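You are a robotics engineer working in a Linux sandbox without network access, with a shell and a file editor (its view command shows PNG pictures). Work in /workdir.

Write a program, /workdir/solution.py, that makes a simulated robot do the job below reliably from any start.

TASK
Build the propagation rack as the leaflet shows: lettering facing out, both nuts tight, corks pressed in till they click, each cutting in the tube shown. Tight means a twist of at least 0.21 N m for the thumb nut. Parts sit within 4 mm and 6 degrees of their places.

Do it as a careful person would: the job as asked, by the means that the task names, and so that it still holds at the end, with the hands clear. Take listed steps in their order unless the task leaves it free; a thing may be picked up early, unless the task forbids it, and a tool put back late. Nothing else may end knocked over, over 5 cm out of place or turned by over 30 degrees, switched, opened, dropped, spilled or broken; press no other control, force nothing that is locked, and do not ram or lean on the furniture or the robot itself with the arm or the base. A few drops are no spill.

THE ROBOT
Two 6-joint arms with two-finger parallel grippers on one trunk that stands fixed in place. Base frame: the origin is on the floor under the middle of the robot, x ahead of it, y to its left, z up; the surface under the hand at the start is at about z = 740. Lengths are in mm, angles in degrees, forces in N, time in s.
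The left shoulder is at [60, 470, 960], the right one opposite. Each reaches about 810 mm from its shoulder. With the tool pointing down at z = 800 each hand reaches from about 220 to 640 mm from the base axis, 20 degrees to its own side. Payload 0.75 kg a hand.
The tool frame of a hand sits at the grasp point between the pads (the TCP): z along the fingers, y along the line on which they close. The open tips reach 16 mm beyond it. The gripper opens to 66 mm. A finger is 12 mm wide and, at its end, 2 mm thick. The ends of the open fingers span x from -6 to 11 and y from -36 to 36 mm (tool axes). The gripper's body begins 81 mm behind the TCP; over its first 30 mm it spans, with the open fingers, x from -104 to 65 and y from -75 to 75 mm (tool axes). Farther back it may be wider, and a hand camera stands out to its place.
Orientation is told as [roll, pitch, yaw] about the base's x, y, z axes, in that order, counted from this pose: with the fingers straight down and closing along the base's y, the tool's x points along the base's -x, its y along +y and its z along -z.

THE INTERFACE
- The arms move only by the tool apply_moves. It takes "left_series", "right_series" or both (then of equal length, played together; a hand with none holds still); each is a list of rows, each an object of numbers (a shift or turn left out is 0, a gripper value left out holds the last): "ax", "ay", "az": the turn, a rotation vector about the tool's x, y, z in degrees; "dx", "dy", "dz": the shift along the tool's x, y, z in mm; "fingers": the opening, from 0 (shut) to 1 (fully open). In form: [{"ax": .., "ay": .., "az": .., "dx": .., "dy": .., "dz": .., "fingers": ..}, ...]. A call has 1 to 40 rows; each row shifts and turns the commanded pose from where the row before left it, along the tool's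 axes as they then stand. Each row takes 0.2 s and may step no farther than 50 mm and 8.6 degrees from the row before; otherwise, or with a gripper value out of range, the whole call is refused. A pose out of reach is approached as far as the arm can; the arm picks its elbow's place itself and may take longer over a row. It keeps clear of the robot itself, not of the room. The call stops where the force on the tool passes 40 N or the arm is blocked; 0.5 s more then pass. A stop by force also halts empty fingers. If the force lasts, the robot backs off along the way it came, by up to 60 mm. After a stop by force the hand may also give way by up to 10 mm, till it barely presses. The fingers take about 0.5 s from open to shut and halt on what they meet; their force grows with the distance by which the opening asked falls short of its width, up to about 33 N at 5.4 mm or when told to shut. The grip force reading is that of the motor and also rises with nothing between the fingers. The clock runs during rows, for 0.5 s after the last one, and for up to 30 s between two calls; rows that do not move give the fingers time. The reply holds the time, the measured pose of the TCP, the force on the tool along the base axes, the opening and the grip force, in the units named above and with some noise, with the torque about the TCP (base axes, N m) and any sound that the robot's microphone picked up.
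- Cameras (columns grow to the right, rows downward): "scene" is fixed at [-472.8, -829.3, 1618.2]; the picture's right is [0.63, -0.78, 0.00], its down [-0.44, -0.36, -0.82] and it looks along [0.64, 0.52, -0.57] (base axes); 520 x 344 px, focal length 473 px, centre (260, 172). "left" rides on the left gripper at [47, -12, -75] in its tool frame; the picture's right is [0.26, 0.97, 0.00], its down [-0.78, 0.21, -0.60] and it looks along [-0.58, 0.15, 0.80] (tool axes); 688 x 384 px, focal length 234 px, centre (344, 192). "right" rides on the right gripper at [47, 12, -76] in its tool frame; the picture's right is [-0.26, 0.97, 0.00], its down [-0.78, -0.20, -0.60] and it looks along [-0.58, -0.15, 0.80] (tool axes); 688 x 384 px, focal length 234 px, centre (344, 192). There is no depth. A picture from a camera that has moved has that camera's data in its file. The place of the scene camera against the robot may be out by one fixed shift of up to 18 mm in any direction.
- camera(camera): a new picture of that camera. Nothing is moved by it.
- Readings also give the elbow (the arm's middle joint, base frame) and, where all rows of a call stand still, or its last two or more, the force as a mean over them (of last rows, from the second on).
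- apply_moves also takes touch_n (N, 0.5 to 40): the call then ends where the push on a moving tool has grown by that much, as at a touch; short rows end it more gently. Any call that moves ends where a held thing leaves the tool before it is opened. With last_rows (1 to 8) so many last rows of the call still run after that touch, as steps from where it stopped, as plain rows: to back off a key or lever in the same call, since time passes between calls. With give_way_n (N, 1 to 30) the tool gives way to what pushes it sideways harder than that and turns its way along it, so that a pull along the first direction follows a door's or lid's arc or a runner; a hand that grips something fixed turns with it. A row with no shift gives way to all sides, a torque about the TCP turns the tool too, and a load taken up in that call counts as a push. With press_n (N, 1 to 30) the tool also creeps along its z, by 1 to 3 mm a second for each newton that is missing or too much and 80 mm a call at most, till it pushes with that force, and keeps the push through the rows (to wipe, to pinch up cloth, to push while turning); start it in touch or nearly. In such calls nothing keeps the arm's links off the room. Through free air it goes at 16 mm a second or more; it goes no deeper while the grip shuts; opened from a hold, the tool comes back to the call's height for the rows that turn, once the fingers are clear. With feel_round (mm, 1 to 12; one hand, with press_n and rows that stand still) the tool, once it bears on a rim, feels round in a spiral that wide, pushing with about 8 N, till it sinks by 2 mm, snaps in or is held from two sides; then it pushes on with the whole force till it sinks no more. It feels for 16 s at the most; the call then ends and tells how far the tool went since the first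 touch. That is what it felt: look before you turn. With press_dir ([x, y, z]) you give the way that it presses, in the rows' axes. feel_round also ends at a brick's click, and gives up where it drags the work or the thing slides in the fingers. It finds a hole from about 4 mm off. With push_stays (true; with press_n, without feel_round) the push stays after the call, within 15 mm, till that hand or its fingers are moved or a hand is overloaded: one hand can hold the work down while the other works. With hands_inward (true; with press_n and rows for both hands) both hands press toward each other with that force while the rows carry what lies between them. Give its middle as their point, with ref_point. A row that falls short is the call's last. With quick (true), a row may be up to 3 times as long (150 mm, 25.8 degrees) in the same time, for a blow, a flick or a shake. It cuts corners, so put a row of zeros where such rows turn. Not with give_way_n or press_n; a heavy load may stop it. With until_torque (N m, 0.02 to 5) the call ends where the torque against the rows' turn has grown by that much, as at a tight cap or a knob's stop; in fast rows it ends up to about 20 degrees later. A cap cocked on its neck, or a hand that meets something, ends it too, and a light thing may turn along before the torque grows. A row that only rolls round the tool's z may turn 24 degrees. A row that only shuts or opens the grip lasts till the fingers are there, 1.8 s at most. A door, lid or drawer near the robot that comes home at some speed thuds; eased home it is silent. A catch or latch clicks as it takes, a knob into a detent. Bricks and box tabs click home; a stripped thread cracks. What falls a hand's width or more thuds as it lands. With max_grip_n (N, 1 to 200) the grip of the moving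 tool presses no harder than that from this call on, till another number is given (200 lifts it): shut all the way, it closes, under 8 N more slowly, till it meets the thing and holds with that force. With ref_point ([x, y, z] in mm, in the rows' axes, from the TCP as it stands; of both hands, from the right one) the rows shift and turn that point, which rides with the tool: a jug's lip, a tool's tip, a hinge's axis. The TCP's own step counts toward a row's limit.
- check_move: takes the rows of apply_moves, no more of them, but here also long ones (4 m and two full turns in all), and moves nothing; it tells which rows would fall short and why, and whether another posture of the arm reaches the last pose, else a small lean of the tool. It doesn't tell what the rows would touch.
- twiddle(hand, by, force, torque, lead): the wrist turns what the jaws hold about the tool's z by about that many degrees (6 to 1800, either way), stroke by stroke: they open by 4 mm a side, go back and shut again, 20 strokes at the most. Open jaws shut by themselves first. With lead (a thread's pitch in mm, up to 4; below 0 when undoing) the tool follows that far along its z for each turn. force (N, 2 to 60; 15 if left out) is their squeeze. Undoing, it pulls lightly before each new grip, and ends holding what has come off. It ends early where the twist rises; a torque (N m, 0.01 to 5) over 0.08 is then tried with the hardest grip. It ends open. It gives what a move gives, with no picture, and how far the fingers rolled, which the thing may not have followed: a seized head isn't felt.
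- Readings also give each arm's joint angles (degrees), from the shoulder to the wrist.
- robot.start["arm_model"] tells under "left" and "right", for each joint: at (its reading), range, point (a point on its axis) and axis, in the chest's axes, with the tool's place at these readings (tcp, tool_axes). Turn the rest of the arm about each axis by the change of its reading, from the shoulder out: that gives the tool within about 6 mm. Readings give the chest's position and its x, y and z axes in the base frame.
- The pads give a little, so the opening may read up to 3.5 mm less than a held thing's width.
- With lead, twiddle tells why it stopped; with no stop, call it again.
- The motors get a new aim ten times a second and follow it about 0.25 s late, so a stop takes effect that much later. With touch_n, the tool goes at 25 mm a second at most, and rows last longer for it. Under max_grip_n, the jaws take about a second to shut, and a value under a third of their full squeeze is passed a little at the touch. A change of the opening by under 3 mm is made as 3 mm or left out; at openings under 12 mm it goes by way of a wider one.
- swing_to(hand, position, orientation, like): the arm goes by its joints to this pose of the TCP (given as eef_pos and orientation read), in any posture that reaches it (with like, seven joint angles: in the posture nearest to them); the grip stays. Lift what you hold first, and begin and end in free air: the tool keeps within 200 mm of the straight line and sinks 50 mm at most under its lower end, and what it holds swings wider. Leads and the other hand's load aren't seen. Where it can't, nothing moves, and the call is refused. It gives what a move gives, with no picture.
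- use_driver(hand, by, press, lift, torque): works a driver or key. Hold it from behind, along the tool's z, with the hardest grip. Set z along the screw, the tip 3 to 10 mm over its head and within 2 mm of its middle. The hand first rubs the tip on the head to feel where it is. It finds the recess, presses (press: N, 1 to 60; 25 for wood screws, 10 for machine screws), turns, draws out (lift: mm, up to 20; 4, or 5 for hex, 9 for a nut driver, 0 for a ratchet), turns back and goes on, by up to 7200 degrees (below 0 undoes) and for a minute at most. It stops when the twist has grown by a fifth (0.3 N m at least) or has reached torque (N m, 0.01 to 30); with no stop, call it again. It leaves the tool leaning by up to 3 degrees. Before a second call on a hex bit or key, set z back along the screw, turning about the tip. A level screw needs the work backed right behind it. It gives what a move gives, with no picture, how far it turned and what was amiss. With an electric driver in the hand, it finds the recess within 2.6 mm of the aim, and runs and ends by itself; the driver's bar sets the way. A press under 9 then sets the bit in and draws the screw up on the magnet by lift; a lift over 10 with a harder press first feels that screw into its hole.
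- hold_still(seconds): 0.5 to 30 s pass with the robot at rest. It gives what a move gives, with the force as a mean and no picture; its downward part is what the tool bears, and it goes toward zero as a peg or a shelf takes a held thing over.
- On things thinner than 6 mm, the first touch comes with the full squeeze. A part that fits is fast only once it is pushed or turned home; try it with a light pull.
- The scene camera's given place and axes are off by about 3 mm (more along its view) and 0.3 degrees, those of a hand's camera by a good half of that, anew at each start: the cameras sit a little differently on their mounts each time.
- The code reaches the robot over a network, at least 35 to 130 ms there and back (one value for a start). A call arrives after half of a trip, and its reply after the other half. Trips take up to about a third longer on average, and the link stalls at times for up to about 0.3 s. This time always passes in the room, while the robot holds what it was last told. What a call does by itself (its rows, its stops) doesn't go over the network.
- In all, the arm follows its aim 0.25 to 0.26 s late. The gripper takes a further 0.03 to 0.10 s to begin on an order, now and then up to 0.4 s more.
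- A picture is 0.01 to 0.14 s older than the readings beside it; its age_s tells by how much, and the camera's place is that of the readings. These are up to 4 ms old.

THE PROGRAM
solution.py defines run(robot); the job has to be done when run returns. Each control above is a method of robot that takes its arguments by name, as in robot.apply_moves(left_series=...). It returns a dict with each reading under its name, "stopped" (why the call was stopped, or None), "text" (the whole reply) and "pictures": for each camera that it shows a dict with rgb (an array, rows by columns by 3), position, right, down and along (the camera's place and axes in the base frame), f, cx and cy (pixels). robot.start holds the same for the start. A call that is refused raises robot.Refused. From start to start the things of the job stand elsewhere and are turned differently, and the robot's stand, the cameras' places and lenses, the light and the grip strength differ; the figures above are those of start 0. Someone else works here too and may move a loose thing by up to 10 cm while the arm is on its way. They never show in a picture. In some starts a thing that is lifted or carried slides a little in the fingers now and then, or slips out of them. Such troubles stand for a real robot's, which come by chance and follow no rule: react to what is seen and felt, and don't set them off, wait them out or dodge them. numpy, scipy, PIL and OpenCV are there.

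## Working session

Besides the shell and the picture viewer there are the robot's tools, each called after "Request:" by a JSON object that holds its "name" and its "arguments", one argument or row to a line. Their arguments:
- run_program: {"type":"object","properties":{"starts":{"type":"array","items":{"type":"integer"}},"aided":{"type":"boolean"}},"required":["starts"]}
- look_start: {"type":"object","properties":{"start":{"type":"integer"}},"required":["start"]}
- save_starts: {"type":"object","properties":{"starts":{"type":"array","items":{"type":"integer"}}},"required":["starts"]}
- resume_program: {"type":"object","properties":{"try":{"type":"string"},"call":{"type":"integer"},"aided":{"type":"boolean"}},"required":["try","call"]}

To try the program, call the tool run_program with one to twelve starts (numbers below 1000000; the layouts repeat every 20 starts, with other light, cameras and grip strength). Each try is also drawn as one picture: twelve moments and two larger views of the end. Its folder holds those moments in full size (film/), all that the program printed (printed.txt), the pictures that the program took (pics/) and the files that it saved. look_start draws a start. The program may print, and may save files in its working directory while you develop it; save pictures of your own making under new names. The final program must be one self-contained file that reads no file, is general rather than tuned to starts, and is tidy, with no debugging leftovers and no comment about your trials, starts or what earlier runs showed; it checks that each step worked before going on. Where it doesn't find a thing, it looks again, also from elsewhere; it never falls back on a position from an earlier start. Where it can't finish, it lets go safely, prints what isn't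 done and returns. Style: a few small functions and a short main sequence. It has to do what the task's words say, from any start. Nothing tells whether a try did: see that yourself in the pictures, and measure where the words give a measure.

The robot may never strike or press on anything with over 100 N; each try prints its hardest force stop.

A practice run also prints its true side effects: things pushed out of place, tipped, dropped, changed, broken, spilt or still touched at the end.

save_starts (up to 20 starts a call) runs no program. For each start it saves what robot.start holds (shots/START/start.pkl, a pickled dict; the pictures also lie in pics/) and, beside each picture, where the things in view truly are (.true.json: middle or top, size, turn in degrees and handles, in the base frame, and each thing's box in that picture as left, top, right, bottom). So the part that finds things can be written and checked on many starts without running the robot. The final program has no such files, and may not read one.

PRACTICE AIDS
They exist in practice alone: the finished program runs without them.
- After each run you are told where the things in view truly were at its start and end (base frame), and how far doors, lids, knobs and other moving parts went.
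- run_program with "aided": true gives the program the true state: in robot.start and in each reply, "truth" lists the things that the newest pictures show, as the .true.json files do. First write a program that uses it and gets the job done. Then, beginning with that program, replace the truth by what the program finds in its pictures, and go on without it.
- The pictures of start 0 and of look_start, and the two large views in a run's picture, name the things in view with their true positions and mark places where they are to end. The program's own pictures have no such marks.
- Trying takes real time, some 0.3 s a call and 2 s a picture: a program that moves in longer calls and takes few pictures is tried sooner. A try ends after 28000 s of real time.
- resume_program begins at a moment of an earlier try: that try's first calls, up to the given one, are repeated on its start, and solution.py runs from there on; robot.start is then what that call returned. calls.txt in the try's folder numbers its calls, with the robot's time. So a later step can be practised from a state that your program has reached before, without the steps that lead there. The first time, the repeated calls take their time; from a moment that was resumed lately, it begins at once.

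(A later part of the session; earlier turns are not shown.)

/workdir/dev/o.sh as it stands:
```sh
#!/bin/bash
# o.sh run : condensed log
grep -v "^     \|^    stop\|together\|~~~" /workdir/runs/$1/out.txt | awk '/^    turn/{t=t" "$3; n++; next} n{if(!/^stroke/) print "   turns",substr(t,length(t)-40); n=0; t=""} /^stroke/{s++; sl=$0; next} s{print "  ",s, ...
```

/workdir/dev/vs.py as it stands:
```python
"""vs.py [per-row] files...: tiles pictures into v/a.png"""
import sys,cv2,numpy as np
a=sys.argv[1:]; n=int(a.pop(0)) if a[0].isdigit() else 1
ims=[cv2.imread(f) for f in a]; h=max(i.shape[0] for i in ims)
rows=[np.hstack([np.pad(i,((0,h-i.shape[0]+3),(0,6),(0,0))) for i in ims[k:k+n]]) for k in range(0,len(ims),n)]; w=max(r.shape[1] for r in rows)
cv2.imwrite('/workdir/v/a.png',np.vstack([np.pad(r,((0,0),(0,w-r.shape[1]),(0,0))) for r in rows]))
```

```bash
cd /workdir; cat src/70_handle.py src/80_build.py src/85_nuts.py src/86_corks.py src/90_main.py
```

```text
# ---------------------------------------------------------------- taking and putting

class Lost(Trouble):
    """A thing is not where it was thought to be."""

    def __init__(self, thing):
        super().__init__("the %s is not where it was" % thing.name)
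        self.thing = thing


def confirm(world, thing, shots):
    """Corrects a thing's pose from new pictures, of which the last one has to show it."""
    expected, tries = thing.pose, []
    plumb = [(squared(expected, thing.shape), 0.8)] if thing.shape in (NUT, STOPPER) and 2 < tilt(expected) < 20 else []
    for thing.pose, loose in plumb + [(expected, 0.8), (expected, 2.0)]:
        match = fit_together(world, shots[-1].arm, [([thing], *play_of(thing.shape, thing.pose, loose))], shots)[0]
        tries.append((min(match, evidence(world, thing, shots[-1:]) + 0.1), thing.pose))
        if tries[-1][0] > CLEARLY:
            break
    match, thing.pose = max(tries, key=lambda found: found[0])
    if match < 0:
        snap("lost_" + thing.name, shots, world.but(), thing.points().mean(0), 70)
        thing.pose = expected
        raise Lost(thing)


def holding(arm, width):
    return max(width - 5, 1.2) < arm.width < width + 3


def check_hold(thing):
    if not holding(thing.arm, thing.width):
        raise Lost(thing)


def take(world, thing, hold):
    """Takes a thing from where it rests, or from the other hand."""
    arm, giver = hold.arm, thing.arm
    if not giver:
        park(world, arm.other)
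    arm.open_to(OPENING)
    ready = thing.pose @ hold.tool @ shift(z=-BACK_OFF)
    shots = view(world, arm, thing.points(), [(ready @ arm.mount)[:3, 3]])
    arm.open_to(min(hold.width + SLACK, OPENING))
    go(world, arm, ready)
    shots.append(Shot(arm))
    confirm(world, thing, shots)
    tool = thing.pose @ hold.tool
    note("take", thing.name, arm.side, "lean", tilt(tool @ spin(0, 180)), "width", hold.width)
    snap("take_" + thing.name, shots, world.but(), put(tool, [0, 0, 10]), 45)
    Approach(arm, tool, tool[:3, 2]).through(32, 20, 10, 4, 0)
    miss = step_between(tool, arm.tool())
    arm.shut(GRIPS[thing.shape].force)
    note("  shut", miss, arm.width)
    if not holding(arm, hold.width):
        back_off(arm, hold.width)
        raise Lost(thing)
    if giver:
        let_go(thing)
    thing.arm, thing.width, thing.grip, arm.held = arm, hold.width, shift(-miss[0], 0, -miss[2]) @ inv(hold.tool), thing
    if giver:
        park(world, giver)
    else:
        arm.glide(shift(z=LIFT) @ arm.tool(), 5)
    check_hold(thing)


def back_off(arm, width):
    arm.open_to(width + SLACK)
    arm.glide(arm.tool() @ shift(z=-BACK_OFF))


def let_go(thing):
    arm, thing.rest = thing.arm, thing.pose
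    thing.arm = arm.held = None
    back_off(arm, thing.width)


def see_in_hand(world, thing, shots, plays=()):
    """Measures how the thing sits between the fingers, along with these plays; gives their matches."""
    check_hold(thing)
    pads = thing.arm.tool() @ shift(2, 0, 8)
    plays = [*plays, ([thing], pads, [1.5, 1, 1.5, .7, 2, .7])]
    matches = fit_together(world, thing.arm, plays, shots)
    if matches[-1] < CLEARLY:
        slid = Fit(thing.shape, thing.pose, shots, [4, 1, 4, 1, 8, 1], world.but(thing), pads)
        note("  slid?", slid.step, slid.match)
        if slid.match - ENOUGH[thing.shape] > matches[-1] + 0.05:
            thing.pose = slid.pose
            matches = fit_together(world, thing.arm, plays, shots)
    return matches


def put_down(world, thing, pose):
    arm = thing.arm
    go(world, arm, shift(z=30) @ pose @ inv(thing.grip))
    see_in_hand(world, thing, [Shot(arm)])
    Approach(arm, pose @ inv(thing.grip), -Z).through(16, 8, 3, -2)
    note("  down", step_between(pose, thing.pose))
    let_go(thing)


def lay_aside(world, thing):
    """Puts a thing down on a free spot of the table, the same way up as it is held."""
    poses = spin(2, RANDOM.uniform(0, 360, 600)) @ shift(*-thing.points().mean(0)) @ thing.pose
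    poses[:, :3, 3] += RANDOM.uniform([220, -500, 0], [600, 500, 0], (600, 3))
    poses[:, 2, 3] += TABLE + 1 - put(poses[0], thing.shape.skin)[:, 2].min()
    cost = rate(thing.arm, poses @ inv(thing.grip), np.full(600, thing.width), LIFT, world.but(thing))
    room = gaps(carried(poses + shift(z=12) - shift(), thing.shape.balls()), world.but(thing))
    put_down(world, thing, poses[(cost + 99 * (room < 10)).argmin()])


def fetch(world, thing, goal, lift):
    """Gets the thing into a hand that can bring it to the goal."""
    for _ in range(4):
        first, stop, second = plan(world, thing, goal, lift)
        if not thing.arm:
            take(world, thing, first)
        if second is None:
            return
        if put(stop, thing.shape.skin)[:, 2].min() < TABLE + 5:
            put_down(world, thing, stop)
        else:
            go(world, thing.arm, stop @ first.tool)
            check_hold(thing)
            take(world, thing, second)
    raise Trouble("no grip brings the %s to its place" % thing.name)
# ---------------------------------------------------------------- putting the parts in their places

ABOVE = 20     # a part is lined up this far above its hole


class Seat:
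    """The place of a part: its hosts, its offset on the first of them, and how far above that it enters holes."""

    def __init__(self, part, base, hosts, offset, entries):
        self.part, self.base, self.hosts, self.offset, self.entries = part, base, hosts, offset, entries
        self.clicks = 0

    def goal(self):
        if self.part.shape is RAIL:
            a, b = [put(upright.pose, [0, 0, 60]) for upright in self.hosts]
            return frame((a + b) / 2, Z, b - a)
        return frame(put(self.hosts[0].pose, self.offset), Z, self.base.pose[:3, 0])

    def plays(self, rack):
        """What may have moved since it was last seen: the rack as a whole, and a host on it."""
        rail = [part for part in rack if part.shape is RAIL]
        return [(rack, rack[0].pose, [1.5, 1.5, 1, .15, .15, .5])] + [
            ([host], host.pose, [.5, .5, .3, .4, .4, .5 * (host.shape is UPRIGHT) + .1])
            for host in rail + self.hosts if host is not rack[0]]

    def miss(self):
        """How the part's pose differs from the goal."""
        steps = [step_between(goal, self.part.pose) for goal in self.goal() @ GRIPS[self.part.shape].turns]
        return min(steps, key=lambda step: abs(step[5]))

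    def filled(self):
        """Whether the part is in its place; a nut moves down its stud, and a cutting leans in its tube."""
        shifts, turns = {NUT: ((3, 3, 9), (8, 8, 180)), CUTTING: ((13, 13, 8), (9, 9, 25)), TUBE: ((4, 4, 4), (5, 5, 180)),
                         STOPPER: ((4, 4, 4), (8, 8, 180))}.get(self.part.shape, ((3.5, 3.5, 3.5), (5, 5, 5)))
        return self.part.pose is not None and (abs(self.miss()) < shifts + turns).all()


def see_on_rack(world, seat, arm, shots):
    """Corrects the poses of the rack and of a part on it."""
    part = seat.part
    own = ((part.pose @ shift(z=118), [.7, .7, 1, 2.5, 2.5, 3]) if part.shape is CUTTING
           else (part.pose, [.5, .5, .7, .5, .5, .5]))
    match = fit_together(world, arm, seat.plays(world.rack) + [([part], *own)], shots)[-1]
    note("  on rack", part.name, seat.miss())
    if match < 0 or not seat.filled():
        snap("amiss_" + part.name, shots, world.but(), part.points().mean(0), 60)
        raise Lost(part)


def line_up(world, seat):
    """Holds the part over its place and measures both with both cameras; gives the goal."""
    part, arm, height = seat.part, seat.part.arm, seat.entries[0] + ABOVE
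    goal = goal_for_hold(world, part, seat.goal(), height)[0]
    turn, tip = inv(seat.goal()) @ goal, part.shape.skin[:, 2].min()
    way = np.array([shift(z=up) @ goal @ inv(part.grip) for up in (height, height / 2, 0)])
    go(world, arm, way[0])
    shots = []
    for x in STUDS if part.shape is RAIL else [0]:
        points = put(goal, np.vstack([ring(10, tip + height + up, 6, x) for up in (-ABOVE, 5)]))
        shots += view(world, arm.other, points, [arm.camera(arm.q)[:3, 3]], np.vstack(arm.body(arm.reach(way), OPENING)))
    shots.append(Shot(arm))
    matches = see_in_hand(world, part, shots, seat.plays(world.rack))
    if max(matches[:-1]) < CLEARLY / 2:
        raise Lost(world.rack[0])
    snap("up_" + part.name, shots, world.but(), points.mean(0), 40)
    return seat.goal() @ turn


def grope(way, depth, patience):
    """Goes down to this distance from the goal with a light touch, feeling about where the part catches."""
    lowest, stalls = way.left(), 0
    while lowest > depth and stalls < (patience if lowest > 2.5 else 2):
        way.step(lowest - 4 - stalls / 2, 0.5 if stalls else 0.25, True, 0.2 * stalls)
        lowest, stalls = (way.left(), 0) if way.left() < lowest - 1.2 else (lowest, stalls + 1)
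    note("  worked", way.left(), stalls)
    return way.left()


def insert(world, seat, goal):
    """Lowers the part into its holes; tells whether it got down."""
    part = seat.part
    tip, breadth = put(part.grip, [0, 0, part.shape.skin[:, 2].min()]), max(np.ptp(part.shape.skin[:, 0]) / 2, 15)
    way = Approach(part.arm, goal @ inv(part.grip), -Z, tip, breadth)
    for entry in seat.entries:
        way.through(*np.arange(way.left() - 12, entry + 18, -12), entry + 13, entry + 8, entry + 5, entry + 2.5)
        if part.shape is NUT:
            return start_thread(world, way, part)
        if grope(way, entry - 11 if entry > 30 else -1, 14) > entry - 4:
            return False
    return way.left() < 4.5


def install(world, seat):
    """Fetches the part, puts it in its place and looks whether it stays there."""
    part, height = seat.part, seat.entries[0] + ABOVE
    fetch(world, part, seat.goal(), height)
    arm, seat.clicks = part.arm, world.clicks()
    goal = line_up(world, seat)
    if not insert(world, seat, goal):
        snap("stuck_" + part.name, [Shot(arm.other), Shot(arm)], world.but(), put(goal, [0, 0, seat.entries[0]]), 45)
        arm.glide(shift(z=height - (part.pose - goal)[2, 3]) @ arm.tool(), 5)
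        raise Trouble("the %s does not go in" % part.name)
    let_go(part)
    part.pose = seat.goal() @ spin(2, heading(inv(seat.goal())[:3, :3] @ part.pose[:3, 0]))
    world.rack.append(part)
    shots = [Shot(arm.other), Shot(arm)]
    see_on_rack(world, seat, arm, shots)
    snap("seated_" + part.name, shots, world.but(), put(part.pose, [0, 0, part.shape.skin[:, 2].min() + seat.entries[0]]), 45)
# ---------------------------------------------------------------- tightening a nut

PITCH, ARC_STEP = 1.0, 4
TIGHT = 0.24     # N m of twist on top of what a freely running nut takes


def arcs(world, arm, nut, tool):
    """The stretches of a clockwise way round the nut, begun at this tool pose, that the arm can follow."""
    axis = frame(nut.pose[:3, 3], Z)
    tools = axis @ spin(2, -np.arange(0, 720, ARC_STEP)) @ inv(axis) @ tool
    q = arm.solve(tools, -4) + 0 * arm.solve(shift(z=ABOVE) @ tools)
    good = np.isfinite(q[:, 0]) & (abs(np.diff(q[:, 5], prepend=q[0, 5])) < 30)
    if good.any():
        good[good] = gaps(arm.body(q[good], 44, load=False), world.but(nut)) > 2
    return [tools[stretch] for stretch in ndimage.find_objects(ndimage.label(good)[0])]


def best_arc(world, arms, nut):
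    """The arm and its longest stroke for which the hand leans least."""
    head, found = frame(put(nut.pose, [0, 0, 11.5]), Z), []
    for lean in (0, 12, -12, 20, -20, 28, -28, 36, -36):
        found += [(arm, tools) for arm in arms for tools in arcs(world, arm, nut, head @ spin(1, 180 - lean) @ shift(-1, 0, -11))]
        best = max(found, key=lambda way: len(way[1]) - 3 * np.nanmean(strain(way[0].solve(way[1]))), default=None)
        if best and len(best[1]) * ARC_STEP > 110 - abs(lean):
            return best
    raise Trouble("there is no room to turn the nut")


def turn_along(way, tools, start, end):
    """Follows a part of the arc; gives the twist that the wrist then bears."""
    arm = way.arm
    stops = np.linspace(start, end, int(np.ceil((end - start) / 1.5)) + 1).round().astype(int)[1:]
    path = [way.aim_for(tools[i], tools[max(i - 5, 0)]) for i in stops]
    reply = arm.move(arm.rows_along(path) + [{}])
    twist = np.dot(reply[arm.side + "_torque"], arm.read_pose[:3, 2]) / arm.tool()[2, 2]
    note("    turn", end, twist, arm.width, arm.tool()[:3, 3] - tools[end][:3, 3])
    return twist


def start_thread(world, way, nut):
    """Sets the nut on the tip of its stud and gives it a first turn; tells whether it sits there."""
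    if not -2.5 < grope(way, 0.3, 4) < 2.5:
        return False
    start = shift(z=-2) @ way.goal
    for tools in arcs(world, nut.arm, nut, start)[:1]:
        if np.allclose(tools[0], start):
            turn_along(way, tools, 0, min(len(tools) - 1, 40))
    return True


def stroke(way, tools, twists, free):
    """Turns the nut along the arc, the more gently the more it resists; tells whether it is tight."""
    at = 0
    while at < len(tools) - 1 and way.arm.width > 27.3:
        rises = np.array(twists[-5:] or [0]) - np.median(twists[:12] or [0])
        if rises[-2:].mean() > TIGHT or rises.min() > TIGHT - 0.07:
            return True
        count = 20 if free else 1 if rises[-1] > 0.09 else 4
        start, at = at, min(at + count, len(tools) - 1)
        twists.append(turn_along(way, tools, start, at))
    return False


def tighten(world, seat):
    nut, twists = seat.part, []
    arm = best_arc(world, world.arms, nut)[0]
    park(world, arm.other)
    arm.open_to(30 + SLACK)
    for _ in range(50):
        go(world, arm, shift(z=ABOVE) @ best_arc(world, [arm], nut)[1][0])
        see_on_rack(world, seat, arm, [Shot(arm)])
        tools, height = best_arc(world, [arm], nut)[1], put(inv(seat.hosts[0].pose), nut.pose[:3, 3])[2] - 72
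        way = Approach(arm, tools[0], -Z, (0, 0, 11))
        way.through(12, 6, 2, 0)
        arm.shut(200)
        note("stroke", len(tools) * ARC_STEP, "lean", tilt(tools[0] @ spin(0, 180)), "height", height, arm.width)
        if not 26 < arm.width < 32:
            back_off(arm, 30)
            raise Lost(nut)
        tight = stroke(way, tools, twists, height > 3.2 * PITCH)
        arm.open_to(30 + SLACK)
        arm.glide(shift(z=ABOVE) @ arm.tool())
        nut.pose = shift(z=-PITCH * len(tools) * ARC_STEP / 360 * (height > 0)) @ nut.pose
        if tight:
            return
    raise Trouble("the nut does not get tight")
# ---------------------------------------------------------------- pressing a cork home

TIPS_APART = 19


def press_home(world, seat):
    """Presses on the cork's head with both fingertips till it clicks."""
    cork = seat.part
    tips = np.array([spin(2, yaw) @ spin(1, 180 - lean) @ shift(-6 if lean else -2, 0, -17)
                     for yaw in ROUND for lean in (0, 10, 20, 30, 40)])
    tools = shift(*put(cork.pose, [0, 0, 12])) @ tips
    costs = [rate(arm, tools, np.full(len(tips), TIPS_APART - SLACK), ABOVE, world.but(cork)) + tilt(tips @ spin(0, 180)) / 15
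             for arm in world.arms]
    side, best = np.unravel_index(np.argmin(costs), np.shape(costs))
    arm = world.arms[side]
    go(world, arm, shift(z=30) @ tools[best])
    arm.open_to(OPENING)
    see_on_rack(world, seat, arm, [Shot(arm)])
    arm.open_to(TIPS_APART)
    tool = shift(*put(cork.pose, [0, 0, 12])) @ tips[best]
    way = Approach(arm, tool, -Z, (2, 0, 17))
    way.through(18, 11, 6, 3, 0)
    way.push(35, lambda: world.clicks() > seat.clicks)
    arm.glide(shift(z=30) @ tool)
    if world.clicks() == seat.clicks:
        raise Trouble("the cork does not click")
# ---------------------------------------------------------------- the job

PARTS = [("base", BASE, 1), ("parts tray", PARTS_TRAY, 1), ("plant tray", PLANT_TRAY, 1), ("name plate", PLATE, 1),
         ("upright", UPRIGHT, 2), ("rail", RAIL, 1), ("thumb nut", NUT, 2), ("tube", TUBE, 4), ("cork", STOPPER, 4),
         *[(name, CUTTING, 1) for name in LEAVES]]


def survey(world):
    """Calibrates the arms and finds every thing."""
    shots = look_round(world)
    world.add("leaflet", LEAFLET, leaflet_pose(calibrate(world.arms, shots)))
    for name, shape, count in PARTS:
        for _ in range(count):
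            world.add(name, shape)
    world.rack = world.of(BASE)
    found = find_missing(world, shots)
    level(world, shots)
    find_all(world, found)
    note("FOUND", "".join("\n   %s %s %.0f %.2f" % (t.name, t.points().mean(0).round(), tilt(t.pose), t.margin) for t in world.things[2:]))


def steps_of_leaflet(world):
    """All seats, in the leaflet's order.  Within a step, the arm that brings the parts begins at its far end."""
    base, plate, rail = world.of(BASE) + world.of(PLATE) + world.of(RAIL)
    way = -1 if base.pose[1, 0] > 0 else 1      # through the base's holes from the robot's left to its right
    uprights, nuts, tubes, corks = [sorted(world.of(shape), key=lambda part: -part.pose[1, 3]) for shape in (UPRIGHT, NUT, TUBE, STOPPER)]
    return ([Seat(plate, base, [base], (0, -36, -16), [16])]
            + [Seat(upright, base, [base], (x, 12, 0), [15]) for upright, x in zip(uprights, STUDS[::way])][::-1]
            + [Seat(rail, base, uprights, None, [22])]
            + [Seat(nut, base, [upright], (0, 0, 78), [4]) for nut, upright in zip(nuts, uprights)]
            + [Seat(tube, base, [base], (x, 12, -15), [87, 15]) for tube, x in zip(tubes, SOCKETS[::way])]
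            + [Seat(cork, base, [tube], (0, 0, 111), [10.3]) for cork, tube in zip(corks, tubes)][::-1]
            + [Seat(cutting, base, [cork], (0, 0, -111), [123, 12]) for cutting, cork in zip(world.of(CUTTING)[::way], corks)])


def get_clear(world):
    """After trouble: notes what has fallen from a hand, and draws both hands back from whatever they are near."""
    fallen = []
    for arm in world.arms:
        thing = arm.held
        if thing and not holding(arm, thing.width):
            thing.rest, thing.arm, arm.held = shift(z=TABLE - thing.points()[:, 2].min()) @ thing.pose, None, None
            fallen.append(thing)
        if room_for(arm, arm.q, world.but(*fallen)) < 4:
            if not arm.held:
                arm.open_to(arm.width + SLACK / 2)
            arm.glide((shift(z=30) @ arm.tool() if arm.held else arm.tool() @ shift(z=-30)), 4)
    return fallen


def recover(world, seat, trouble):
    """Finds again what was moved or dropped."""
    lost = get_clear(world)
    if isinstance(trouble, Lost) and not trouble.thing.arm:
        lost.append(trouble.thing)
    for thing in set(lost):
        look_closer(world, thing)
    find_all(world, [])
    if seat.part in world.rack and not seat.filled():
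        world.rack.remove(seat.part)


def build(world, seat):
    """Does one step, and tries again after trouble."""
    trouble = None
    for _ in range(8):
        try:
            if trouble:
                recover(world, seat, trouble)
            if seat.part not in world.rack:
                install(world, seat)
            if seat.part.shape is NUT:
                tighten(world, seat)
            if seat.part.shape is STOPPER and world.clicks() == seat.clicks:
                press_home(world, seat)
            return
        except (Trouble, world.robot.Refused) as error:
            trouble = error
            note("TROUBLE", seat.part.name, trouble)
    raise trouble


def clear_hands(world):
    """Lays down what a hand still holds and parks both arms."""
    get_clear(world)
    for arm in world.arms:
        if arm.held:
            lay_aside(world, arm.held)
    for arm in world.arms:
        park(world, arm)


def run(robot):
    world, to_do = World(robot), None
    try:
        survey(world)
        to_do = steps_of_leaflet(world)
        while to_do:
            note("STEP", to_do[0].part.name, keep(world, to_do))
            build(world, to_do[0])
            to_do.pop(0)
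    except (Trouble, robot.Refused) as trouble:
        print("Stopped, as %s. Not done: %s." % (trouble, ", ".join(seat.part.name for seat in to_do) if to_do else "all steps"))
    try:
        clear_hands(world)
    except (Trouble, robot.Refused) as trouble:
        print("The hands are not clear: %s." % trouble)
```

```bash
cd /workdir; dev/o.sh 033_start23 | grep -v "^fit" | grep -n "" | sed -n '1,400p' | awk 'f||/STEP cork/{f=1; print}' | head -120; ls runs/033_start23/snap | tail -40; cat dev/rec.py; cat dev/x_res.py dev/blob.py
```

```text
199:STEP cork state 11 call 1136 t 1997
200:  plan cork 4.25 inf
201:take cork left lean 44.96 width 30.0
202:  shut [-0.36 -0.03  0.04 -1.13 -0.22 -0.13] 29.1
203:  worked 0.54 2
204:  on rack cork [ 0.7  -0.07  0.12  0.   -0.05 -0.78]
205:  on rack cork [ 0.8  -0.17  0.49  0.03 -0.12 -0.77]
206:   push 25.0 [ 5.6  4.6 19.9] -3.21
207:STEP cork state 12 call 1194 t 2099
208:  plan cork 3.2 inf
209:take cork left lean 30.26 width 30.0
210:  shut [ 0.23  0.5  -0.86  0.14 -0.25  0.03] 28.5
211:  slid? [ 0.4  -0.12 -0.7  -0.11  0.52  0.07] 0.55
212:  worked -0.89 2
213:  on rack cork [-0.12  0.4  -0.07  0.1   0.15  0.14]
214:  on rack cork [0.   0.28 0.16 0.27 0.19 0.14]
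215:   push 39.0 [ 1.6  1.3 24.3] -2.69
216:STEP cork state 13 call 1256 t 2216
217:  plan cork 2.64 inf
218:take cork left lean 30.38 width 30.0
219:  shut [-0.31  0.72 -0.56 -0.6   0.45 -0.17] 28.8
220:  slid? [-0.01  0.03 -0.12 -0.11 -0.51 -0.07] 0.58
221:  worked 0.02 2
222:  on rack cork [0.65 0.77 0.5  0.17 0.12 0.03]
223:  on rack cork [1.76 0.15 0.51 0.19 0.1  0.03]
224:   push 28.5 [ 6.2  4.4 17.9] -1.93
225:STEP cork state 14 call 1317 t 2320
226:  plan cork 2.03 inf
227:take cork left lean 15.4 width 30.0
228:  shut [-0.24  0.2  -0.12  0.12  0.23 -0.15] 29.1
229:  slid? [ 0.02 -0.01 -0.22  0.06 -0.85  0.02] 0.59
230:  worked 0.18 2
231:  on rack cork [-0.06  0.11  0.09  0.15  0.23  0.03]
232:  on rack cork [0.09 0.06 0.35 0.13 0.2  0.03]
233:   push 35.5 [ 1.2 -2.1 20.7] -3.57
234:STEP green cutting state 15 call 1378 t 2424
235:  plan green cutting 2.66 inf
236:take green cutting right lean 43.29 width 6.4
237:  shut [ 0.52  0.06 -0.15 -1.05  1.39  0.21] 5.3
238:  slid? [-0.7  -0.16  1.73 -0.06  0.81  0.02] 0.51
239:  worked 103.85 0
240:  worked 2.7 14
241:  on rack green cutting [-6.79 -2.44  2.81 -2.44  3.48 -0.43]
242:STEP pink cutting state 16 call 1441 t 2540
243:  plan pink cutting 2.02 inf
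244:take pink cutting right lean 27.69 width 6.4
245:  shut [ 0.97  0.01  0.27 -0.58  1.67  0.06] 5.6
246:  slid? [-1.32 -0.5   2.66 -0.24  0.94  0.15] 0.51
247:  worked 109.28 0
248:  worked 2.18 2
249:  on rack pink cutting [ -4.18 -10.26   1.08  -5.64   2.08   0.58]
250:TROUBLE pink cutting the pink cutting is not where it was
251:leaves [[0.93 0.06]
252: [0.   0.92]]
253:  plan pink cutting 1.87 inf
254:TROUBLE pink cutting the pink cutting is not where it was
255:TROUBLE pink cutting the pink cutting is nowhere to be seen
256:TROUBLE pink cutting the pink cutting is nowhere to be seen
257:leaves [[0.   0.   0.01]
258: [0.64 0.93 0.06]
259: [0.   0.   0.92]]
260:TROUBLE pink cutting the pink cutting is nowhere to be seen
261:TROUBLE pink cutting the pink cutting is nowhere to be seen
262:TROUBLE pink cutting the pink cutting is nowhere to be seen
263:TROUBLE pink cutting the pink cutting is nowhere to be seen
264:cpu 228.6 calls 2631
020_up_thumb_nut.png
021_seated_thumb_nut.png
022_take_thumb_nut.png
023_take_thumb_nut.png
024_up_thumb_nut.png
025_seated_thumb_nut.png
026_take_tube.png
027_up_tube.png
028_seated_tube.png
029_take_tube.png
030_up_tube.png
031_seated_tube.png
032_take_tube.png
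033_up_tube.png
034_seated_tube.png
035_take_tube.png
036_up_tube.png
037_seated_tube.png
038_take_cork.png
039_up_cork.png
040_seated_cork.png
041_take_cork.png
042_up_cork.png
043_seated_cork.png
044_take_cork.png
045_up_cork.png
046_seated_cork.png
047_take_cork.png
048_up_cork.png
049_seated_cork.png
050_take_green_cutting.png
051_up_green_cutting.png
052_seated_green_cutting.png
053_take_pink_cutting.png
054_up_pink_cutting.png
055_amiss_pink_cutting.png
056_closer_pink_cutting.png
057_lost_pink_cutting.png
058_closer_pink_cutting.png
059_closer_pink_cutting.png
import pickle,time as _time,traceback,os,sys
np.set_printoptions(precision=2,suppress=True,linewidth=190)
cv2.setNumThreads(1)
def say(*a):
    with open('out.txt','a') as f: print(*a,file=f)
class Recorder:
    def __init__(s,robot):
        s._r=robot; s.start=robot.start; s.Refused=robot.Refused; s.log=[('start',{},s.slim(robot.start))]; s.calls=0
    def slim(s,r):
        return {k:({c:{a:b for a,b in p.items() if a!='rgb'} for c,p in v.items()} if k=='pictures' else v) for k,v in r.items()}
    def __getattr__(s,name):
        f=getattr(s._r,name)
        def call(**k):
            s.calls+=1
            try: r=f(**k)
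            except s.Refused as e:
                s.log.append((name,k,str(e))); say('REFUSED',name,str(e)[:300]); raise
            s.log.append((name,k,s.slim(r))); return r
        return call
def recorded(run):
    def outer(robot):
        global REC
        REC=Recorder(robot); t=_time.process_time()
        try: run(REC)
        except BaseException:
            say(traceback.format_exc()); print(traceback.format_exc()[-600:])
        finally:
            say('cpu',round(_time.process_time()-t,1),'calls',REC.calls); pickle.dump(REC.log,open('rec.pkl','wb'))
    return outer
def overlay(shot,things,at,mm,px=330):
    r=min(mm*shot.f/norm(at-shot.eye)*1.2,340); s=px/2/r; x,y=shot.pixels(at)
    M=np.array([[s,0,px/2-s*x],[0,s,px/2-s*y]]); im=cv2.warpAffine(shot.rgb[:,:,::-1].copy(),M,(px,px),flags=cv2.INTER_CUBIC)
    im=(255*(im/max(np.percentile(im,99),1)).clip(0,1)**.65).astype('u1')
    for t in things:
        p=t.pose_in(shot); c=edge_clues(t.shape,p,p,shot,in_sight([o for o in things if o is not t],shot),3)
        if c:
            for u,a in zip(c[4],c[5]):
                u=M@np.r_[u,1]; a=a[::-1]*[1,-1]*2
                if abs(u).max()<999: cv2.line(im,tuple(((u-a)*16).astype(int)),tuple(((u+a)*16).astype(int)),(255,255,0) if t.arm else (255,0,255),1,cv2.LINE_AA,4)
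    return im[::-1,::-1]
SNAPS=[0]
def snap(tag,shots,things,at,mm=40):
    SNAPS[0]+=1; os.makedirs('snap',exist_ok=True)
    cv2.imwrite('snap/%03d_%s.png'%(SNAPS[0],tag.replace(' ','_')),np.hstack([overlay(s,things,at,mm) for s in shots]))
import re
def txt(r): return '| '+' '.join(l for l in r['text'].split('\n') if not re.match(r'(left|right|chest|time)',l))[:330]+' t%.0f'%r['time']+''.join(' F%s'%np.array(r[k]) for k in r if 'mean force' in k)
def note(*a): say(*[np.round(x,2) if isinstance(x,(float,np.floating)) else txt(x) if isinstance(x,dict) else x for x in a])
SHAPES={k:v for k,v in globals().items() if isinstance(v,Shape)}
def keep(W,todo):
    name={v:k for k,v in SHAPES.items()}; I=W.things.index; tag=19-len(todo); t=[r['time'] for n,k,r in REC.log if isinstance(r,dict) and 'time' in r][-1]
    pickle.dump(dict(things=[(t.name,name[t.shape],t.rest,t.arm and t.arm.side,t.grip,t.width,t.margin,t.colours) for t in W.things],rack=[I(t) for t in W.rack],
        seats=[(I(s.part),I(s.base),[I(h) for h in s.hosts],s.offset,s.entries) for s in todo],
        arms=[(a.errors,a.cast,a.mount,a.aim,a.sure_of_aim,a.shoulder) for a in W.arms]),open('state_%s.pkl'%tag,'wb'))
    return 'state %d call %d t %.0f'%(tag,REC.calls+CALL0[0],t)
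CALL0=[0]
def restore(robot,blob):
    import base64
    S=pickle.loads(base64.b64decode(blob)); robot.start=dict(robot.start); robot.start.setdefault('pictures',{})
    for s in('left','right'): robot.start['pictures'].setdefault(s,dict(position=[0,0,0],along=[0,0,1],right=[1,0,0]))
    robot.start.setdefault('arm_model',{s:{'point':[0,[0,0,0]]} for s in('left','right')})
    W=World(robot); W.things=T=[]
    for a,v in zip(W.arms,S['arms']): a.errors,a.cast,a.mount,a.aim,a.sure_of_aim,a.shoulder=v; a.read(robot.start)
    for n,sh,rest,side,grip,width,margin,colours in S['things']:
        t=W.add(n,SHAPES[sh],rest); t.grip,t.width,t.margin,t.colours=grip,width,margin,colours
        if side: t.arm=W.arms[side=='right']; t.arm.held=t
    W.rack=[T[i] for i in S['rack']]
    return W,[Seat(T[p],T[b],[T[h] for h in hs],o,e) for p,b,hs,o,e in S['seats']]
def run(robot):
    CALL0[0]=CALL; W,todo=restore(robot,BLOB)
    for _ in range(STEPS):
        if todo:
            note("STEP",todo[0].part.name,keep(W,todo)); build(W,todo[0]); todo.pop(0)
    clear_hands(W)
"""blob.py state.pkl -> dev/x_blob.py"""
import sys,base64
open('/workdir/dev/x_blob.py','w').write('BLOB=%r\n'%base64.b64encode(open(sys.argv[1],'rb').read()))
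```

```bash
cd /workdir; python3 dev/vs.py 2 runs/033_start23/snap/05[0-7]*; grep -a -n -A14 "STEP pink" runs/033_start23/out.txt | head -5; awk '/STEP pink/{f=1} f{print; n++} n>75{exit}' runs/033_start23/out.txt | grep -v "    stop" | cut -c1-200
```

```text
1381:STEP pink cutting state 16 call 1441 t 2540
1382-  plan pink cutting 2.02 inf
1383-  together 
1384-     pink cutting [-0.24 -0.27  0.16 -0.17 -0.25 -0.32] [0.38]
1385-take pink cutting right lean 27.69 width 6.4
STEP pink cutting state 16 call 1441 t 2540
  plan pink cutting 2.02 inf
  together 
     pink cutting [-0.24 -0.27  0.16 -0.17 -0.25 -0.32] [0.38]
take pink cutting right lean 27.69 width 6.4
  shut [ 0.97  0.01  0.27 -0.58  1.67  0.06] 5.6
  together 
     base [-0.94 -0.67 -0.3   0.01 -0.12 -0.02]
     rail [-0.28 -0.39  0.16  0.08 -0.02 -0.05]
     cork [-0.16  0.58 -0.25 -0.09 -0.    0.  ]
     pink cutting [-1.18 -0.03 -0.52 -0.33 -1.49  0.18]
     shot [ 0.59 -0.03  0.34 -0.06 -0.04  0.01] [0.33 0.32 0.36 0.09]
  slid? [-1.32 -0.5   2.66 -0.24  0.94  0.15] 0.51
  together 
     base [-0.37 -0.09 -0.32  0.   -0.04  0.01]
     rail [-0.08 -0.    0.03  0.03  0.02 -0.03]
     cork [-0.02  0.14 -0.08 -0.02  0.    0.  ]
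     pink cutting [ 0.08 -0.34 -0.14 -0.17 -0.05  0.11]
     shot [ 0.14  0.2   0.5  -0.02 -0.02  0.01] [0.33 0.32 0.36 0.2 ]
  worked 109.28 0
  worked 2.18 2
  together 
     base [ 0.61  1.06  0.89 -0.3   0.09  0.1 ]
     rail [ 0.21  1.05  0.01 -0.15  0.15  0.01]
     cork [ 0.98 -1.28 -0.07  0.17  0.13  0.  ]
     pink cutting [ 0.31  1.77  0.6  -5.33  2.03 -0.53]
     shot [ 0.28 -0.22 -0.31  0.2   0.06  0.06] [ 0.28  0.35  0.38 -0.04]
  on rack pink cutting [ -4.18 -10.26   1.08  -5.64   2.08   0.58]
TROUBLE pink cutting the pink cutting is not where it was
fit pink cutting [467.54  -5.99 849.42] 5.85 0.54 157.08 [0.55]
fit pink cutting [ 418.9  -270.25  842.78] 3.82 0.15 109.81 [0.09]
fit pink cutting [ 418.55 -381.68  842.93] 3.38 0.97 7.42 [0.96]
leaves [[0.93 0.06]
 [0.   0.92]]
  plan pink cutting 1.87 inf
```

View /workdir/v/a.png

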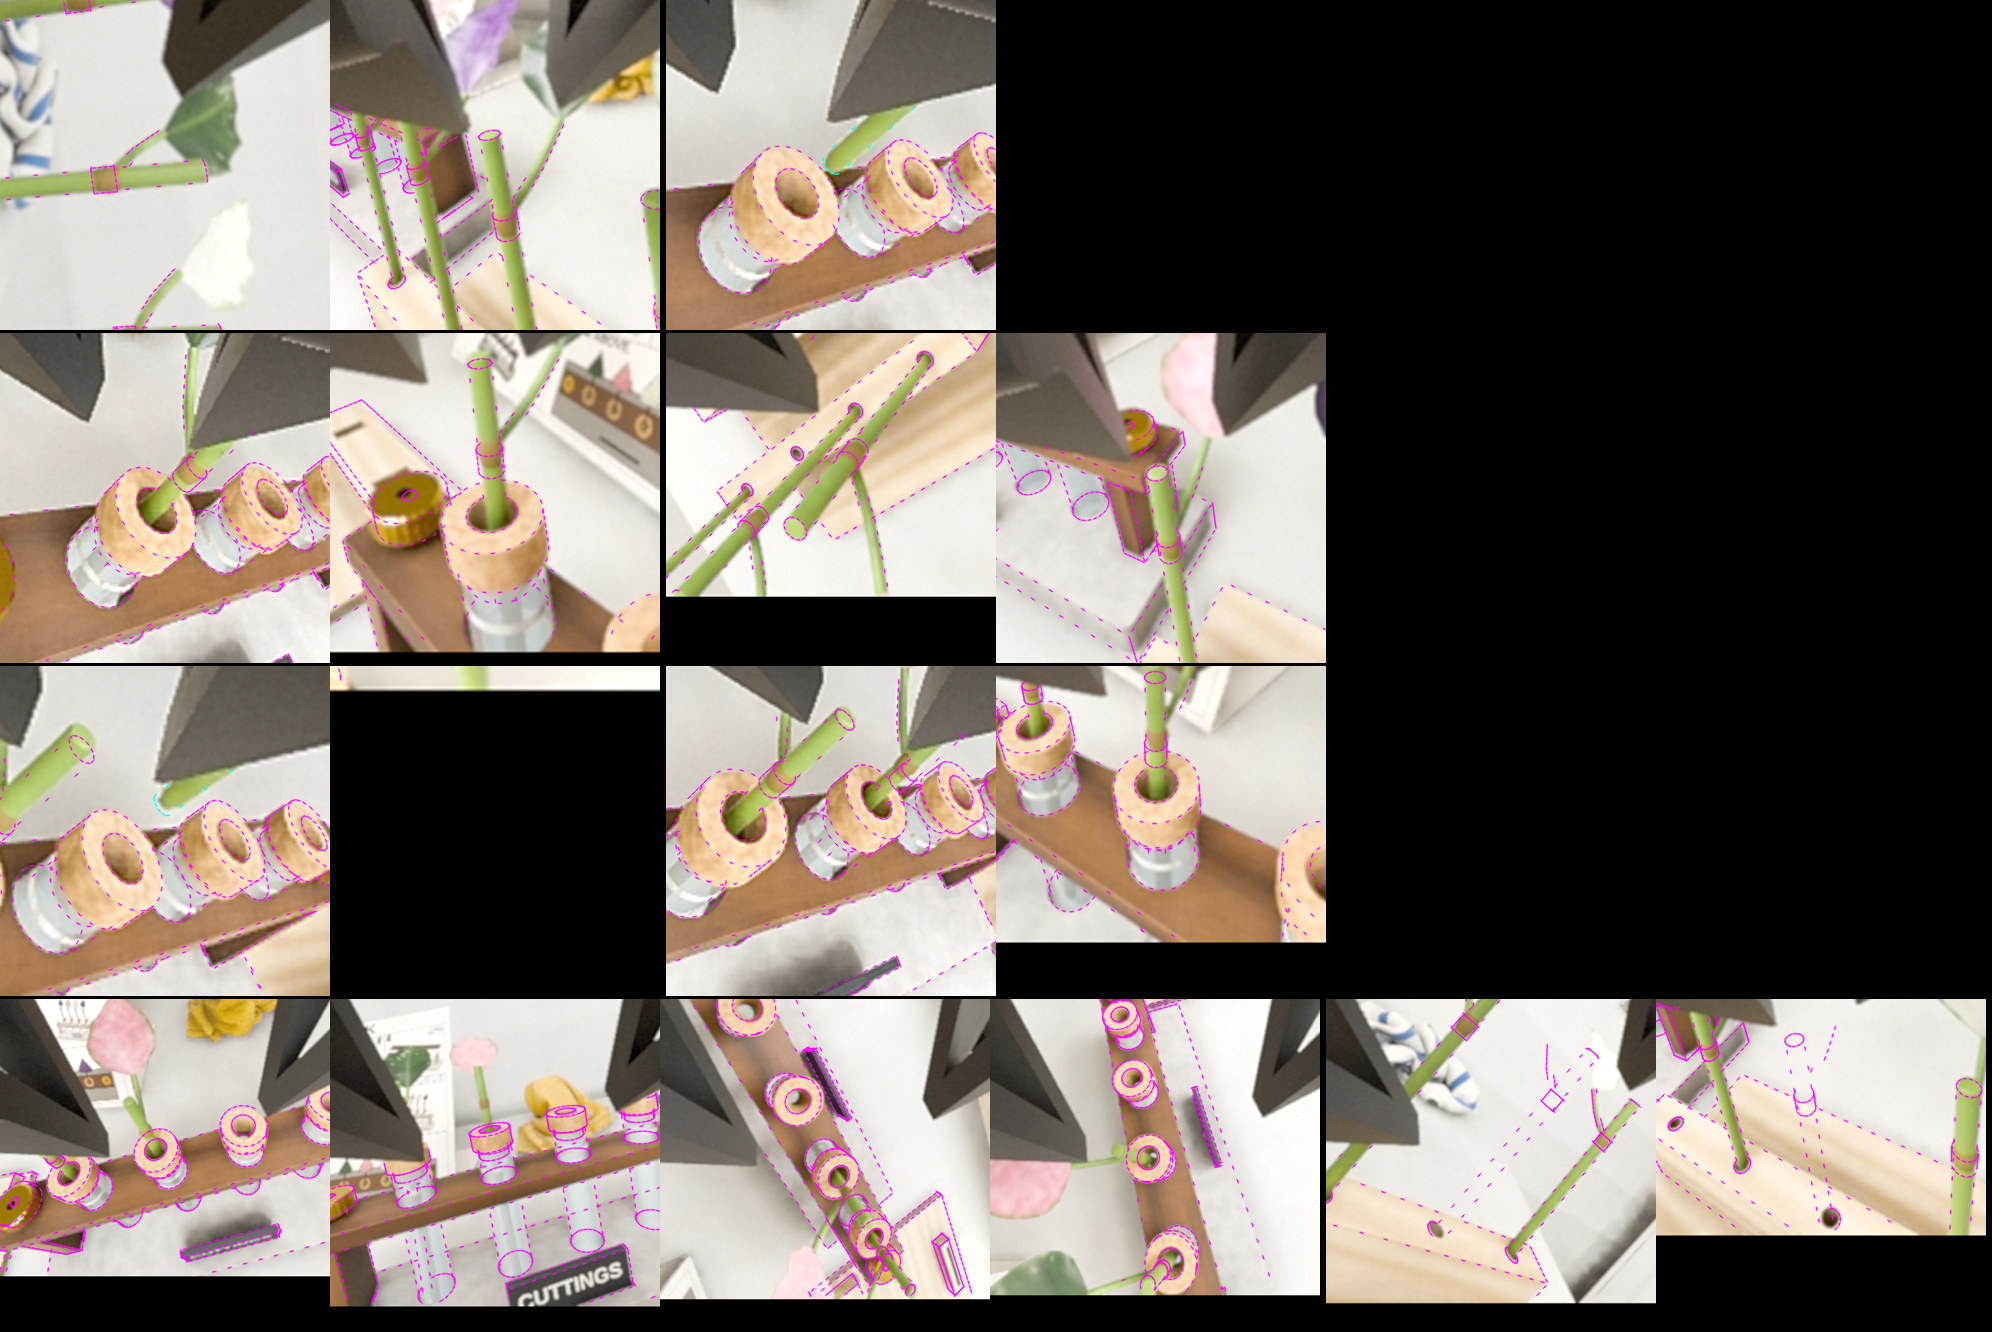

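```bash
cd /workdir; ls runs/033_start21/snap | head -30; ls runs/033_start23/snap | head -14; head -60 runs/033_start21/out.txt | cut -c1-170 | tail -32; python3 dev/vs.py 1 runs/033_start21/snap/001* runs/033_start21/snap/*lost_thumb* runs/033_start23/snap/*{up,stuck}_name*
```

```text
001_closer_green_cutting.png
002_take_name_plate.png
003_up_name_plate.png
004_seated_name_plate.png
005_take_upright.png
006_take_upright.png
007_up_upright.png
008_seated_upright.png
009_take_upright.png
010_up_upright.png
011_seated_upright.png
012_take_rail.png
013_up_rail.png
014_seated_rail.png
015_lost_thumb_nut.png
016_closer_thumb_nut.png
017_take_thumb_nut.png
018_up_thumb_nut.png
019_take_thumb_nut.png
020_up_thumb_nut.png
021_stuck_thumb_nut.png
022_up_thumb_nut.png
023_stuck_thumb_nut.png
024_up_thumb_nut.png
025_stuck_thumb_nut.png
026_closer_base.png
027_up_thumb_nut.png
028_stuck_thumb_nut.png
029_up_thumb_nut.png
030_stuck_thumb_nut.png
001_take_name_plate.png
002_up_name_plate.png
003_stuck_name_plate.png
004_up_name_plate.png
005_stuck_name_plate.png
006_up_name_plate.png
007_seated_name_plate.png
008_take_upright.png
009_take_upright.png
010_up_upright.png
011_seated_upright.png
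012_take_upright.png
013_take_upright.png
014_up_upright.png
 [0.01 0.9  0.   0.  ]]
fit green cutting [ 336.78 -290.57  755.7 ] 97.32 0.65 277.48 [0.65]
fit green cutting [ 453.08 -434.36  842.79] 3.31 0.02 122.68 [0.02]
fit green cutting [ 483.21 -338.69  860.17] 177.4 0.71 26.82 [0.77]
fit green cutting [ 488.59 -341.67  865.76] 177.35 0.66 26.36 [0.66]
leaves [[0.21 0.   0.   0.  ]
 [0.   0.9  0.   0.01]
 [0.29 0.17 0.93 0.06]
 [0.   0.01 0.   0.9 ]]
FOUND 
   base [445. -97. 754.] 0 0.40
   parts tray [440. 249. 748.] 0 0.34
   plant tray [ 415. -407.  762.] 0 0.39
   name plate [340. 250. 769.] 1 0.73
   upright [500. 298. 793.] 0 0.69
   upright [499. 198. 793.] 1 0.69
   rail [ 320. -109.  746.] 0 0.39
   thumb nut [443. 294. 756.] 0 0.43
   thumb nut [442. 203. 756.] 0 0.41
   tube [ 368. -323.  803.] 0 0.62
   tube [ 367. -379.  803.] 1 0.55
   tube [ 367. -434.  803.] 1 0.47
   tube [ 366. -491.  803.] 1 0.39
   cork [390. 330. 758.] 0 0.64
   cork [389. 276. 759.] 0 0.64
   cork [389. 222. 758.] 0 0.67
   cork [346. 164. 758.] 0 0.43
   green cutting [ 489. -342.  866.] 177 0.30
   pink cutting [ 456. -323.  842.] 4 0.64
   white cutting [ 454. -491.  842.] 4 0.53
   purple cutting [ 455. -379.  842.] 4 0.62
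STEP name plate state 1 call 91 t 151
```

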